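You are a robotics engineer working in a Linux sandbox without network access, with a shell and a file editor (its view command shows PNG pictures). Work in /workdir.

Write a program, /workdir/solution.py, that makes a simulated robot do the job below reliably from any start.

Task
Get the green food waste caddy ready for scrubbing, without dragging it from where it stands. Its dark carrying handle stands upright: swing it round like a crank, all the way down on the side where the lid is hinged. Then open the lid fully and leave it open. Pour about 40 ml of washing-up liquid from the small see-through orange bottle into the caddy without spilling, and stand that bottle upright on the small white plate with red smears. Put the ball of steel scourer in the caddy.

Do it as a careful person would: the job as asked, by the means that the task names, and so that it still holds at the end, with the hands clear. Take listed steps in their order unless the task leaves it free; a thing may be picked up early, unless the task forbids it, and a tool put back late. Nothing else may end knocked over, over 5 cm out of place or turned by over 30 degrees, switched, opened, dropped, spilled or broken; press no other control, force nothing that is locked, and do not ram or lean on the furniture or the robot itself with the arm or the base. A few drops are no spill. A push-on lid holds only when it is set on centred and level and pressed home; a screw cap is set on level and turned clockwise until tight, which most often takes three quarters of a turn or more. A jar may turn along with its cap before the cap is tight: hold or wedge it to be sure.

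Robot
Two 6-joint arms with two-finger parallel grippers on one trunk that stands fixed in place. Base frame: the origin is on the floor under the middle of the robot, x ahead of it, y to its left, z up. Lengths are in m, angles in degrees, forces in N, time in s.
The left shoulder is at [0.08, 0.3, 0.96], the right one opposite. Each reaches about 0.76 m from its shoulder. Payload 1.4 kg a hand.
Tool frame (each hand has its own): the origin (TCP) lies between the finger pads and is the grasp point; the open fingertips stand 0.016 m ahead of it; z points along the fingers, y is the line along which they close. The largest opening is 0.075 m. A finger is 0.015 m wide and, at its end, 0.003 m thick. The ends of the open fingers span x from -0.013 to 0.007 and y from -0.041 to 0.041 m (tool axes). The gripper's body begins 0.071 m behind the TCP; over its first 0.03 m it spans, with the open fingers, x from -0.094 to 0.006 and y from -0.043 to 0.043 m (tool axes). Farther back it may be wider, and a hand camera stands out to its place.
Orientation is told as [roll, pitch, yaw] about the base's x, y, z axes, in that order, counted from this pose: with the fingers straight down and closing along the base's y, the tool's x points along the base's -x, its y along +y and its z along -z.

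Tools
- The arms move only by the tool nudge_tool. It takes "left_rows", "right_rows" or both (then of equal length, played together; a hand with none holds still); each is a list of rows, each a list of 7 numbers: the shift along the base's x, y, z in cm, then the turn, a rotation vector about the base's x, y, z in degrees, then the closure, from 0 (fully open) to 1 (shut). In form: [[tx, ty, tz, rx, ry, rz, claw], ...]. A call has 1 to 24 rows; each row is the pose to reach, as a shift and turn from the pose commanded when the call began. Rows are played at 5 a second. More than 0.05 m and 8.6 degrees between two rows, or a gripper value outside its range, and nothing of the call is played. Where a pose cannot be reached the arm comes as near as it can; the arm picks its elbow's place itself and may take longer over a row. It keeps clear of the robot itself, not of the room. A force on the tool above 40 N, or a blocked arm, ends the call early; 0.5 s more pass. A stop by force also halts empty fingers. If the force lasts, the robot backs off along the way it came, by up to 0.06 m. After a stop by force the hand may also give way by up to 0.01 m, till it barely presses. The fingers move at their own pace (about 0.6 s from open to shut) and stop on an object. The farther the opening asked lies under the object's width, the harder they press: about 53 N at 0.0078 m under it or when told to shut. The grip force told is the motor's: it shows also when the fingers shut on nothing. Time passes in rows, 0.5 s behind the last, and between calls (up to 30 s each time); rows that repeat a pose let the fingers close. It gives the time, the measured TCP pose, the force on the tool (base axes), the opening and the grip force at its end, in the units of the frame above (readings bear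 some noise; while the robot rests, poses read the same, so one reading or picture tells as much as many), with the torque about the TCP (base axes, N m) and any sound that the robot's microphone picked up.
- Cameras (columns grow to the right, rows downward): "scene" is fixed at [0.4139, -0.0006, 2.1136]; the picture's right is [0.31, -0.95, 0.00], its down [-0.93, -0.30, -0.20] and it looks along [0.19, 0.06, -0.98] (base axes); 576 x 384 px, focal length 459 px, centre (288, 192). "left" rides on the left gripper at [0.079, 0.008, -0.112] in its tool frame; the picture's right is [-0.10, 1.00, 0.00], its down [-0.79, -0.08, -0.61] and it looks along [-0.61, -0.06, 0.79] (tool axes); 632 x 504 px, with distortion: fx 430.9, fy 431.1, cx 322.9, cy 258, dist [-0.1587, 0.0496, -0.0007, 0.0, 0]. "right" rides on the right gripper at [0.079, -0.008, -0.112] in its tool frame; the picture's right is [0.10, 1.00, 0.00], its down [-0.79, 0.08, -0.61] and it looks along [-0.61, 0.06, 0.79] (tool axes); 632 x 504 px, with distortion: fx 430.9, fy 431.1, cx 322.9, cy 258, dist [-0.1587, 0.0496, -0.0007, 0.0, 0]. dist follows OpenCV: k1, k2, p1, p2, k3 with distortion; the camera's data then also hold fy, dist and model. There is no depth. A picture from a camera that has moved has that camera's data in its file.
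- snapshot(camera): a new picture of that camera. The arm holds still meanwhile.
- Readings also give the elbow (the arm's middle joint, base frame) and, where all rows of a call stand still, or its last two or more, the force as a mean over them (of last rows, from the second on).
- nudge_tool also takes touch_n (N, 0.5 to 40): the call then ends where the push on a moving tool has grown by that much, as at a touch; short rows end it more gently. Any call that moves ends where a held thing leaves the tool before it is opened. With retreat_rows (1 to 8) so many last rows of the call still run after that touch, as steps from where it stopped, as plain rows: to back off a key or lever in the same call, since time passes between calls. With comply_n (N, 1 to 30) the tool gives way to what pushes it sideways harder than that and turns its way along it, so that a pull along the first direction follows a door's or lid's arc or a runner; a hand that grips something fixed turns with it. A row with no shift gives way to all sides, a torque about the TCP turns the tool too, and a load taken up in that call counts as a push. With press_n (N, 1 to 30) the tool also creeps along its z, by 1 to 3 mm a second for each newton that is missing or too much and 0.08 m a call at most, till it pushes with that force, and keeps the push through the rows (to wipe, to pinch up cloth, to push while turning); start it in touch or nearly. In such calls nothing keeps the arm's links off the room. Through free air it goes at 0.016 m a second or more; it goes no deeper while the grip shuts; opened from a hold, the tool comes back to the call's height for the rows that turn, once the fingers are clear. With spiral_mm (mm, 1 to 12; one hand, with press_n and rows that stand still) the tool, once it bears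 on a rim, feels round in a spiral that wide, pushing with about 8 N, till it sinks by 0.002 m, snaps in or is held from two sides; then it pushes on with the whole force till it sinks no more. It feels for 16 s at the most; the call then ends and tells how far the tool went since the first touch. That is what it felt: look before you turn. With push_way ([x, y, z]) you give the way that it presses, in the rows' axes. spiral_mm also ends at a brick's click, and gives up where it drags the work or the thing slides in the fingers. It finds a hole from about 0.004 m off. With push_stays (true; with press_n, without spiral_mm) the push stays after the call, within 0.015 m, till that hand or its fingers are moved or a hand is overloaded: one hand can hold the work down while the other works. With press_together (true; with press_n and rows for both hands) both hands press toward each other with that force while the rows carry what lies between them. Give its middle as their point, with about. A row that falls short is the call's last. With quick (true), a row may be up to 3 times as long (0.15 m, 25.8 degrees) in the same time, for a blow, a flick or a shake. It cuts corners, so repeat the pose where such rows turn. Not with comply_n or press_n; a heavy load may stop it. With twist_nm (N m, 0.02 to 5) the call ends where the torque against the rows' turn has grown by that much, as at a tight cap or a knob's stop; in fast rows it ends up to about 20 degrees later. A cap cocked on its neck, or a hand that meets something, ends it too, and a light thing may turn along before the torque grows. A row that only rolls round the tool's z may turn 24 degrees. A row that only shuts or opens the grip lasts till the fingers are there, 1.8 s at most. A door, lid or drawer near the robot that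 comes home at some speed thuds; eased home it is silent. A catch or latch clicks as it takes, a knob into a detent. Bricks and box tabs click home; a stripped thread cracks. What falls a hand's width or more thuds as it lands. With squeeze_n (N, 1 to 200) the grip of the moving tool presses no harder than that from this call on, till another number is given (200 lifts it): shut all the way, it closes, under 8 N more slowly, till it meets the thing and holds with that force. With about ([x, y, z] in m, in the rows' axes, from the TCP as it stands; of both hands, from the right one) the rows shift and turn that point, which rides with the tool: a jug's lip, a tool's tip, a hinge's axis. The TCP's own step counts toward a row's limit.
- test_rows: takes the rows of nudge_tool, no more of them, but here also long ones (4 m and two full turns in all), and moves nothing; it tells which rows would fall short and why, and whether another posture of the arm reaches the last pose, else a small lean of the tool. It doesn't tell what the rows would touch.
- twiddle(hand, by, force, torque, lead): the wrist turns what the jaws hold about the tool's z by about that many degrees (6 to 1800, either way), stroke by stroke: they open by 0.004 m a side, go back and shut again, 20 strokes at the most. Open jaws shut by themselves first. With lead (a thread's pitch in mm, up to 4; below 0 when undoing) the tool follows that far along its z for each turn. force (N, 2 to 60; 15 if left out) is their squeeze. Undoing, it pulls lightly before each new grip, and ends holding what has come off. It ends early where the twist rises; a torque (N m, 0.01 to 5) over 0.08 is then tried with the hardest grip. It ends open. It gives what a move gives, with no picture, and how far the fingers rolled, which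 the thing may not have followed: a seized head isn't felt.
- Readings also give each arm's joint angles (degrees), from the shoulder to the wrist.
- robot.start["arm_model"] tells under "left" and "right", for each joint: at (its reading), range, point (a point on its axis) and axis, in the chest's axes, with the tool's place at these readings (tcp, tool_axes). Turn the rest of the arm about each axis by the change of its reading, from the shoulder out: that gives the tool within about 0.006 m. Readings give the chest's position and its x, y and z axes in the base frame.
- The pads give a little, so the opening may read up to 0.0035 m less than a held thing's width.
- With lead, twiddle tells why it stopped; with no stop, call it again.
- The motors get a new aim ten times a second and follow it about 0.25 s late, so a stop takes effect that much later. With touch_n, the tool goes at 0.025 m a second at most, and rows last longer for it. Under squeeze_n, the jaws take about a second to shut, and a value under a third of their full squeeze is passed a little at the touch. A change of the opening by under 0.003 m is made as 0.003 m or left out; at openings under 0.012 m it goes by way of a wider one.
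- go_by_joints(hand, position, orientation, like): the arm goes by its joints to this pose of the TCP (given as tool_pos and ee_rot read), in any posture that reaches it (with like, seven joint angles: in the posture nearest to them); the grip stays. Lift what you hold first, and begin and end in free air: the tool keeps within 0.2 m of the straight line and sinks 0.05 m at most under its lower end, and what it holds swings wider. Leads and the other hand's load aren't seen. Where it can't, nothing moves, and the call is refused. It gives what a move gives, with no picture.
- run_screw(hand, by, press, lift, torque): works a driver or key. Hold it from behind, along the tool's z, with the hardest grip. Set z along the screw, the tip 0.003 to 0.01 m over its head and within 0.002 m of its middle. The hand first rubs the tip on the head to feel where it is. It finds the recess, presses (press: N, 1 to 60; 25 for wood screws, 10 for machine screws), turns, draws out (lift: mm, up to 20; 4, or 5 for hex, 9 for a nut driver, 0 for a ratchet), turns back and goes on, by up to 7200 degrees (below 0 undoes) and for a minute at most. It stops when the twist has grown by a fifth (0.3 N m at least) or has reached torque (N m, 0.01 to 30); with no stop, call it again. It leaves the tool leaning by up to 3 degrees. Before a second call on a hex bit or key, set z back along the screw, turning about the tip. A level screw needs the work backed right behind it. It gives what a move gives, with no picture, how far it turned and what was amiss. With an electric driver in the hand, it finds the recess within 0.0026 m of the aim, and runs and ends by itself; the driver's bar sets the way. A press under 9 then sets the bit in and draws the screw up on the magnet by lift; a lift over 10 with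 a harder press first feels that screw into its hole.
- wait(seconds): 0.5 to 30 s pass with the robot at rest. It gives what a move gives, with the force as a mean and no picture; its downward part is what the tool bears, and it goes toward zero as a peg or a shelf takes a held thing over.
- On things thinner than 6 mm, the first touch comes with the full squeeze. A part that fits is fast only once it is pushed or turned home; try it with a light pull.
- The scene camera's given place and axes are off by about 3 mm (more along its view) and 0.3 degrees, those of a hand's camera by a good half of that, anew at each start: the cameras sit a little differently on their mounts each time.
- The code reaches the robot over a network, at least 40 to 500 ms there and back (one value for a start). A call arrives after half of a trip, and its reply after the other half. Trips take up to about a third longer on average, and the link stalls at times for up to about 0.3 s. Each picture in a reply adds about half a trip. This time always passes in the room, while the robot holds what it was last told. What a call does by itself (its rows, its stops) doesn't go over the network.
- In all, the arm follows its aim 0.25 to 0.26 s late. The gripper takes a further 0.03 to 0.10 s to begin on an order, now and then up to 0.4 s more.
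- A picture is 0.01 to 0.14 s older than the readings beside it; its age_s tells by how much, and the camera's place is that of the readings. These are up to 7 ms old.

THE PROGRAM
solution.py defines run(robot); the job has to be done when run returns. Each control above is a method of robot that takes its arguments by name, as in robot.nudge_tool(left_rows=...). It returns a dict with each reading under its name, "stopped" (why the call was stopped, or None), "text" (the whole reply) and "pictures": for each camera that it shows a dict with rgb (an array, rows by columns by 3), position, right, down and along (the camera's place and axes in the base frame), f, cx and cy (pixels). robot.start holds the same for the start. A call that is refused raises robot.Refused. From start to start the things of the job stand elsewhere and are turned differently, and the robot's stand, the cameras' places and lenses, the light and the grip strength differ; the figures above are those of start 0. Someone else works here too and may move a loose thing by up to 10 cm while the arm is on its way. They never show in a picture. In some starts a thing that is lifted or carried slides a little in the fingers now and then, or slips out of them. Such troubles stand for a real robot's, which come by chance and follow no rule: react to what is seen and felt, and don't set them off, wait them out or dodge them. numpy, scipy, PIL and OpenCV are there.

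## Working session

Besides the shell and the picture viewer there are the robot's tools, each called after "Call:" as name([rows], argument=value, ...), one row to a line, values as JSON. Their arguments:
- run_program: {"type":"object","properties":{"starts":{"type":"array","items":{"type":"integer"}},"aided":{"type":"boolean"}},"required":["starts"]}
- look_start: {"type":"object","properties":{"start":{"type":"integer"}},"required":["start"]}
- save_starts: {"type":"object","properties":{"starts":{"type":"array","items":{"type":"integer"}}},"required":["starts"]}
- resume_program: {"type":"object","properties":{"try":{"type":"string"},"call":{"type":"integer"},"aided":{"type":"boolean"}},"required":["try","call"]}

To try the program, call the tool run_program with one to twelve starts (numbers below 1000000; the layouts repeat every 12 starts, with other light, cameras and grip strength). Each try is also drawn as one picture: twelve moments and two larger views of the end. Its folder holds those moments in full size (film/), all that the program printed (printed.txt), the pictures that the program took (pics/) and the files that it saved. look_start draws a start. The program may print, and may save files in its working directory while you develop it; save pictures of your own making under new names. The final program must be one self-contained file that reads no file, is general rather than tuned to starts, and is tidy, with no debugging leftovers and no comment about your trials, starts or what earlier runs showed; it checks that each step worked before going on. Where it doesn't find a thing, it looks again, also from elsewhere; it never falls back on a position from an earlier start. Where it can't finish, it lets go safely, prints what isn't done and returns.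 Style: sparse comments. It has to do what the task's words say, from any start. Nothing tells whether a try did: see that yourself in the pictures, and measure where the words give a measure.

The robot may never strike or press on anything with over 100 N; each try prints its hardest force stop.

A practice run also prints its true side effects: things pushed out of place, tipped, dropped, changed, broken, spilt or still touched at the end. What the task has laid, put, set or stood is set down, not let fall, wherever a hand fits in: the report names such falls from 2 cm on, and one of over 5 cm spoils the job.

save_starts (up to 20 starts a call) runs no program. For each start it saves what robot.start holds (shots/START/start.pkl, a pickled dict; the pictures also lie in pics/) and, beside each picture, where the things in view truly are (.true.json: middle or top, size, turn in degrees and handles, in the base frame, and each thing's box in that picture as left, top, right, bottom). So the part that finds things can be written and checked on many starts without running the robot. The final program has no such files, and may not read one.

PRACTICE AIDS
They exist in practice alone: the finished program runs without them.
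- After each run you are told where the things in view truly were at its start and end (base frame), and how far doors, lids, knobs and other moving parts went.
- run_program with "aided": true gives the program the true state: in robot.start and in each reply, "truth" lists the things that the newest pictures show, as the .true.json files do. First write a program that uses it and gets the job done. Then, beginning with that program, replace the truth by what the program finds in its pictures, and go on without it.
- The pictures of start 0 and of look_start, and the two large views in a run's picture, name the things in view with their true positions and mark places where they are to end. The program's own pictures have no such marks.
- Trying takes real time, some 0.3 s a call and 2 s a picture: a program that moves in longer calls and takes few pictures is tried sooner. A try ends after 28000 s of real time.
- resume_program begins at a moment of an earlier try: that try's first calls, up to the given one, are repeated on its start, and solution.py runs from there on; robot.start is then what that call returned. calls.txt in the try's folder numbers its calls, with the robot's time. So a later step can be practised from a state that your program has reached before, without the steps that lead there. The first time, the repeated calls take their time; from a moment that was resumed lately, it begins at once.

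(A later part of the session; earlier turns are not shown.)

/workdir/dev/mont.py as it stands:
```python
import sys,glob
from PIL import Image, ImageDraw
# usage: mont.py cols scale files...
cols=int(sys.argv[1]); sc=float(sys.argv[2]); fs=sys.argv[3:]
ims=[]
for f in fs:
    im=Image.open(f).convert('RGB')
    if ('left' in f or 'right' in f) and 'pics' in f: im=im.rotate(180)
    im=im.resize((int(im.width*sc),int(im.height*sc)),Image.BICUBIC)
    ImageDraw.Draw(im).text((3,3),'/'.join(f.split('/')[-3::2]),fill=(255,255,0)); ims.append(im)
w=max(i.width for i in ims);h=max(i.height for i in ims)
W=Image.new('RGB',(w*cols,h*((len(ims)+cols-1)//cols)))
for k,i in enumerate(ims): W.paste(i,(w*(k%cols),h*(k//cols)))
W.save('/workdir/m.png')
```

View /workdir/runs/015_start11/film.png

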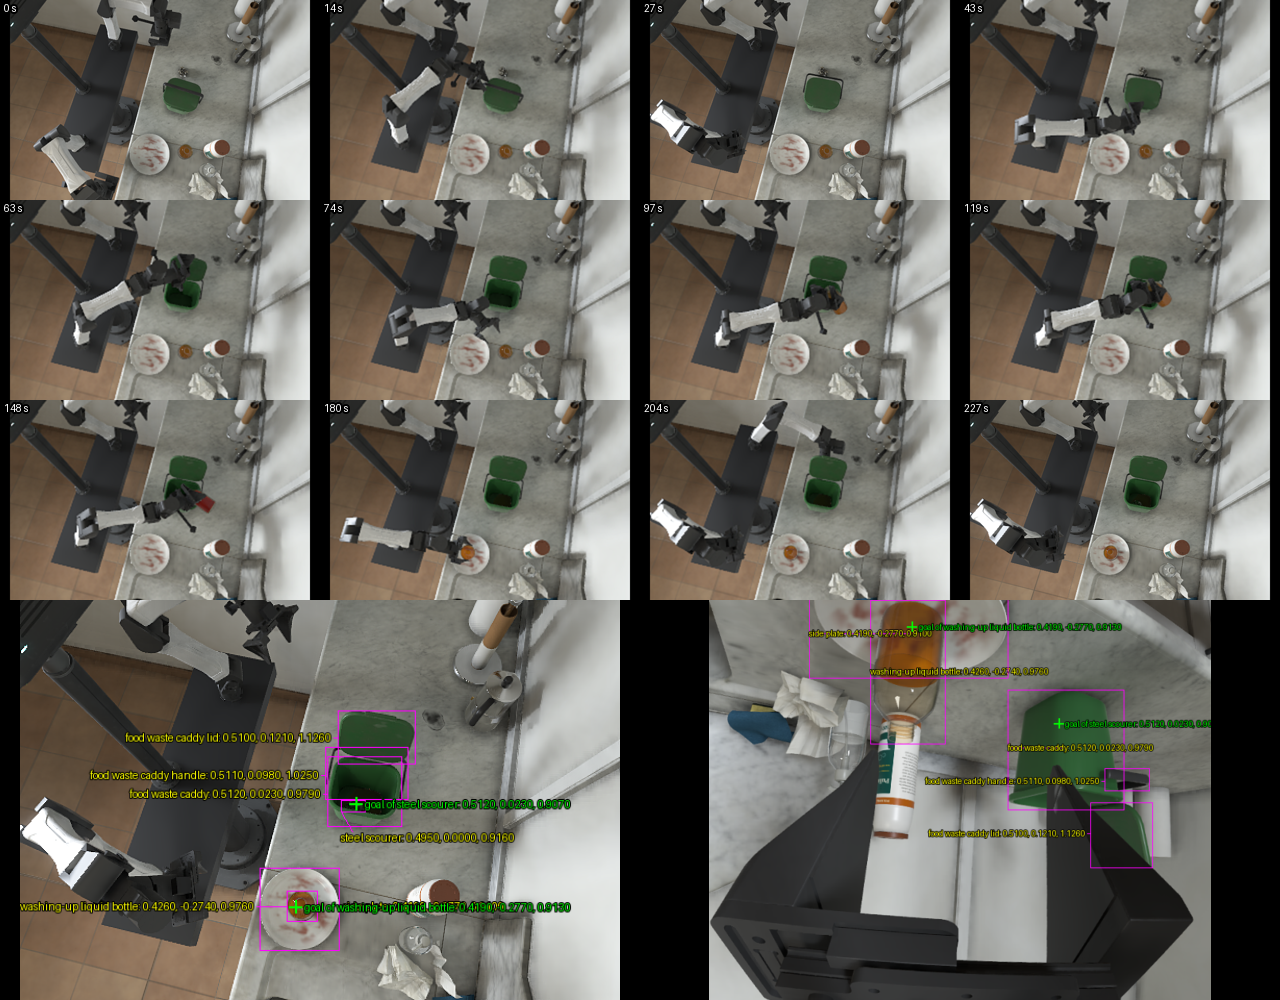

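```bash
cd /workdir
cd runs/015_start11; python3 ../../dev/mont.py 4 0.75 fit005* fit006* fit007* fit009* fit010* fit012* fit014* fit015* fit016* fit021* fit022* fit023* fit025* fit030* fit031* fit032*
```

```text
(no output)
```

View /workdir/m.png

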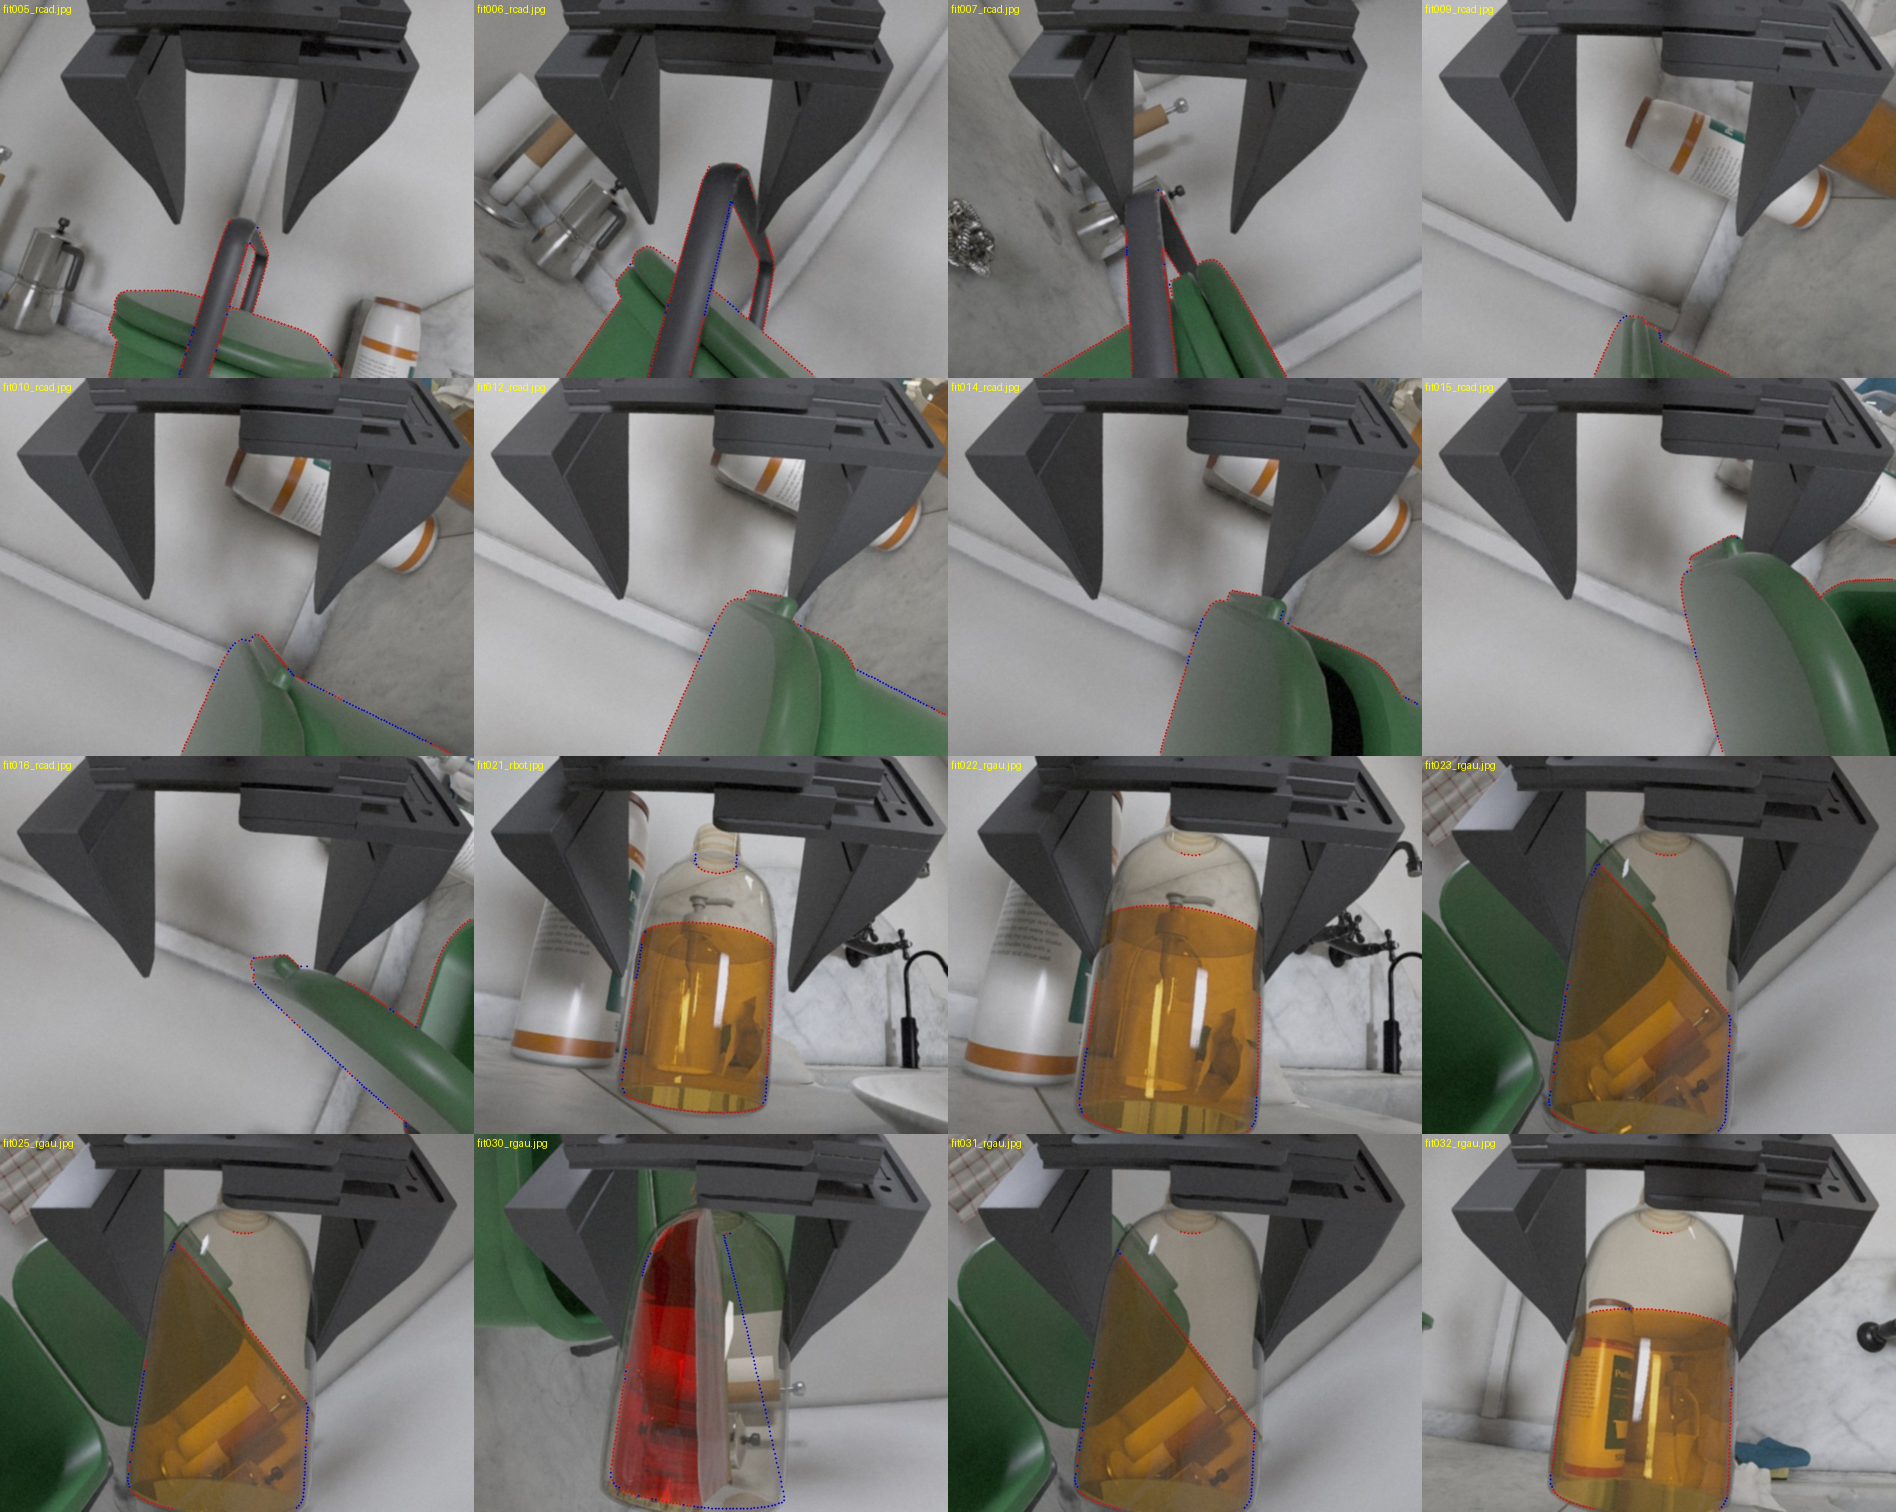

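```bash
cd /workdir; sed -n 8,30p runs/015_start11/calls.txt; cat > solution.py <<'E'
def run(robot):
    print(robot.start["right_tool_pos"], robot.start["right_ee_rot"])
    robot.snapshot(camera="right"); robot.snapshot(camera="left"); robot.snapshot(camera="scene")
E
```

```text
8 11.4 s nudge_tool
9 12.2 s nudge_tool
10 12.3 s snapshot
11 13.6 s nudge_tool
12 15.3 s nudge_tool
13 15.4 s snapshot
14 16.4 s nudge_tool
15 18.1 s nudge_tool
16 18.2 s snapshot
17 19.1 s nudge_tool
18 20.9 s nudge_tool
19 21.6 s nudge_tool
20 23.2 s nudge_tool
21 26.5 s nudge_tool
22 26.5 s snapshot
23 31.7 s nudge_tool
24 34.7 s nudge_tool
25 34.7 s snapshot
26 36.7 s nudge_tool
27 37.4 s nudge_tool
28 38.2 s nudge_tool
29 39.0 s nudge_tool
30 39.0 s snapshot
```

```bash
cd /workdir && ls -la . src dev && wc -l src/*.py && cat solution.py
```

```text
.:
total 7952
drwxr-xr-x  8 agent agent    4096 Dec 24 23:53 .
drwxr-xr-x 22 root  root     4096 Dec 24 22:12 ..
drwxr-xr-x  2 agent agent    4096 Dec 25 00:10 dev
-rw-r--r--  1 agent agent     760 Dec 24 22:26 kin0.py
-rw-r--r--  1 agent agent 2585040 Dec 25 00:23 m.png
-rw-r--r--  1 agent agent 2871829 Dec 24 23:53 m1.png
-rw-r--r--  1 agent agent 2616870 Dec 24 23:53 m2.png
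drwxr-xr-x  2 agent agent    4096 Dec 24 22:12 pics
drwxr-xr-x 26 agent agent    4096 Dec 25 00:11 runs
drwxr-xr-x 34 agent agent    4096 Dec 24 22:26 shots
-rw-r--r--  1 agent agent     184 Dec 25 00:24 solution.py
drwxr-xr-x  2 agent agent    4096 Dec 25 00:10 src
drwxr-xr-x  3 agent agent    4096 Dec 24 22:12 start0
-rw-r--r--  1 agent agent     314 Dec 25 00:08 t.py
-rw-r--r--  1 agent agent    3477 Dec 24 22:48 t2.py
-rw-r--r--  1 agent agent     540 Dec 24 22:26 tab.py

dev:
total 108
drwxr-xr-x 2 agent agent 4096 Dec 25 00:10 .
drwxr-xr-x 8 agent agent 4096 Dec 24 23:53 ..
-rw-r--r-- 1 agent agent 1237 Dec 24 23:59 all.py
-rw-r--r-- 1 agent agent 2945 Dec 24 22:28 base.py
-rw-r--r-- 1 agent agent 2979 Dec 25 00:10 dbg.py
-rw-r--r-- 1 agent agent 1343 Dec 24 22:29 e1.py
-rw-r--r-- 1 agent agent  651 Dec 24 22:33 e2.py
-rw-r--r-- 1 agent agent 1612 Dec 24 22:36 e3.py
-rw-r--r-- 1 agent agent 1047 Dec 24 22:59 e4.py
-rw-r--r-- 1 agent agent 2370 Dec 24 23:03 e5.py
-rw-r--r-- 1 agent agent 1230 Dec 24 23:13 e6.py
-rw-r--r-- 1 agent agent 1276 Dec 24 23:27 e7.py
-rw-r--r-- 1 agent agent 1312 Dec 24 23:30 e8.py
-rw-r--r-- 1 agent agent 2113 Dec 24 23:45 feas.py
-rw-r--r-- 1 agent agent  745 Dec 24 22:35 io.py
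-rw-r--r-- 1 agent agent 1232 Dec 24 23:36 liq0.py
-rw-r--r-- 1 agent agent  644 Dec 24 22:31 mont.py
-rw-r--r-- 1 agent agent  395 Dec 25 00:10 r1.py
-rw-r--r-- 1 agent agent 4457 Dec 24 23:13 rig0.py
-rw-r--r-- 1 agent agent 1908 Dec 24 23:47 s1.py
-rw-r--r-- 1 agent agent 2152 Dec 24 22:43 shape0.py
-rw-r--r-- 1 agent agent 2898 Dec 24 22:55 tmp1.py
-rw-r--r-- 1 agent agent 4165 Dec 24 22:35 vis0.py
-rw-r--r-- 1 agent agent 4009 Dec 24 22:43 vis1.py
-rw-r--r-- 1 agent agent  304 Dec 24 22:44 x.npy

src:
total 80
drwxr-xr-x 2 agent agent  4096 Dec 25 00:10 .
drwxr-xr-x 8 agent agent  4096 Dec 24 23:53 ..
-rw-r--r-- 1 agent agent  3793 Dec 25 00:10 a_kin.py
-rw-r--r-- 1 agent agent 18112 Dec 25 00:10 b_vis.py
-rw-r--r-- 1 agent agent  7122 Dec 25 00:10 c_world.py
-rw-r--r-- 1 agent agent 11705 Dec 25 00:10 d_ways.py
-rw-r--r-- 1 agent agent  8908 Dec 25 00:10 e_rig.py
-rw-r--r-- 1 agent agent  5734 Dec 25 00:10 f_eye.py
-rw-r--r-- 1 agent agent  6780 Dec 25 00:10 g_job.py
  103 src/a_kin.py
  365 src/b_vis.py
  145 src/c_world.py
  233 src/d_ways.py
  180 src/e_rig.py
  113 src/f_eye.py
  160 src/g_job.py
 1299 total
def run(robot):
    print(robot.start["right_tool_pos"], robot.start["right_ee_rot"])
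    robot.snapshot(camera="right"); robot.snapshot(camera="left"); robot.snapshot(camera="scene")
```

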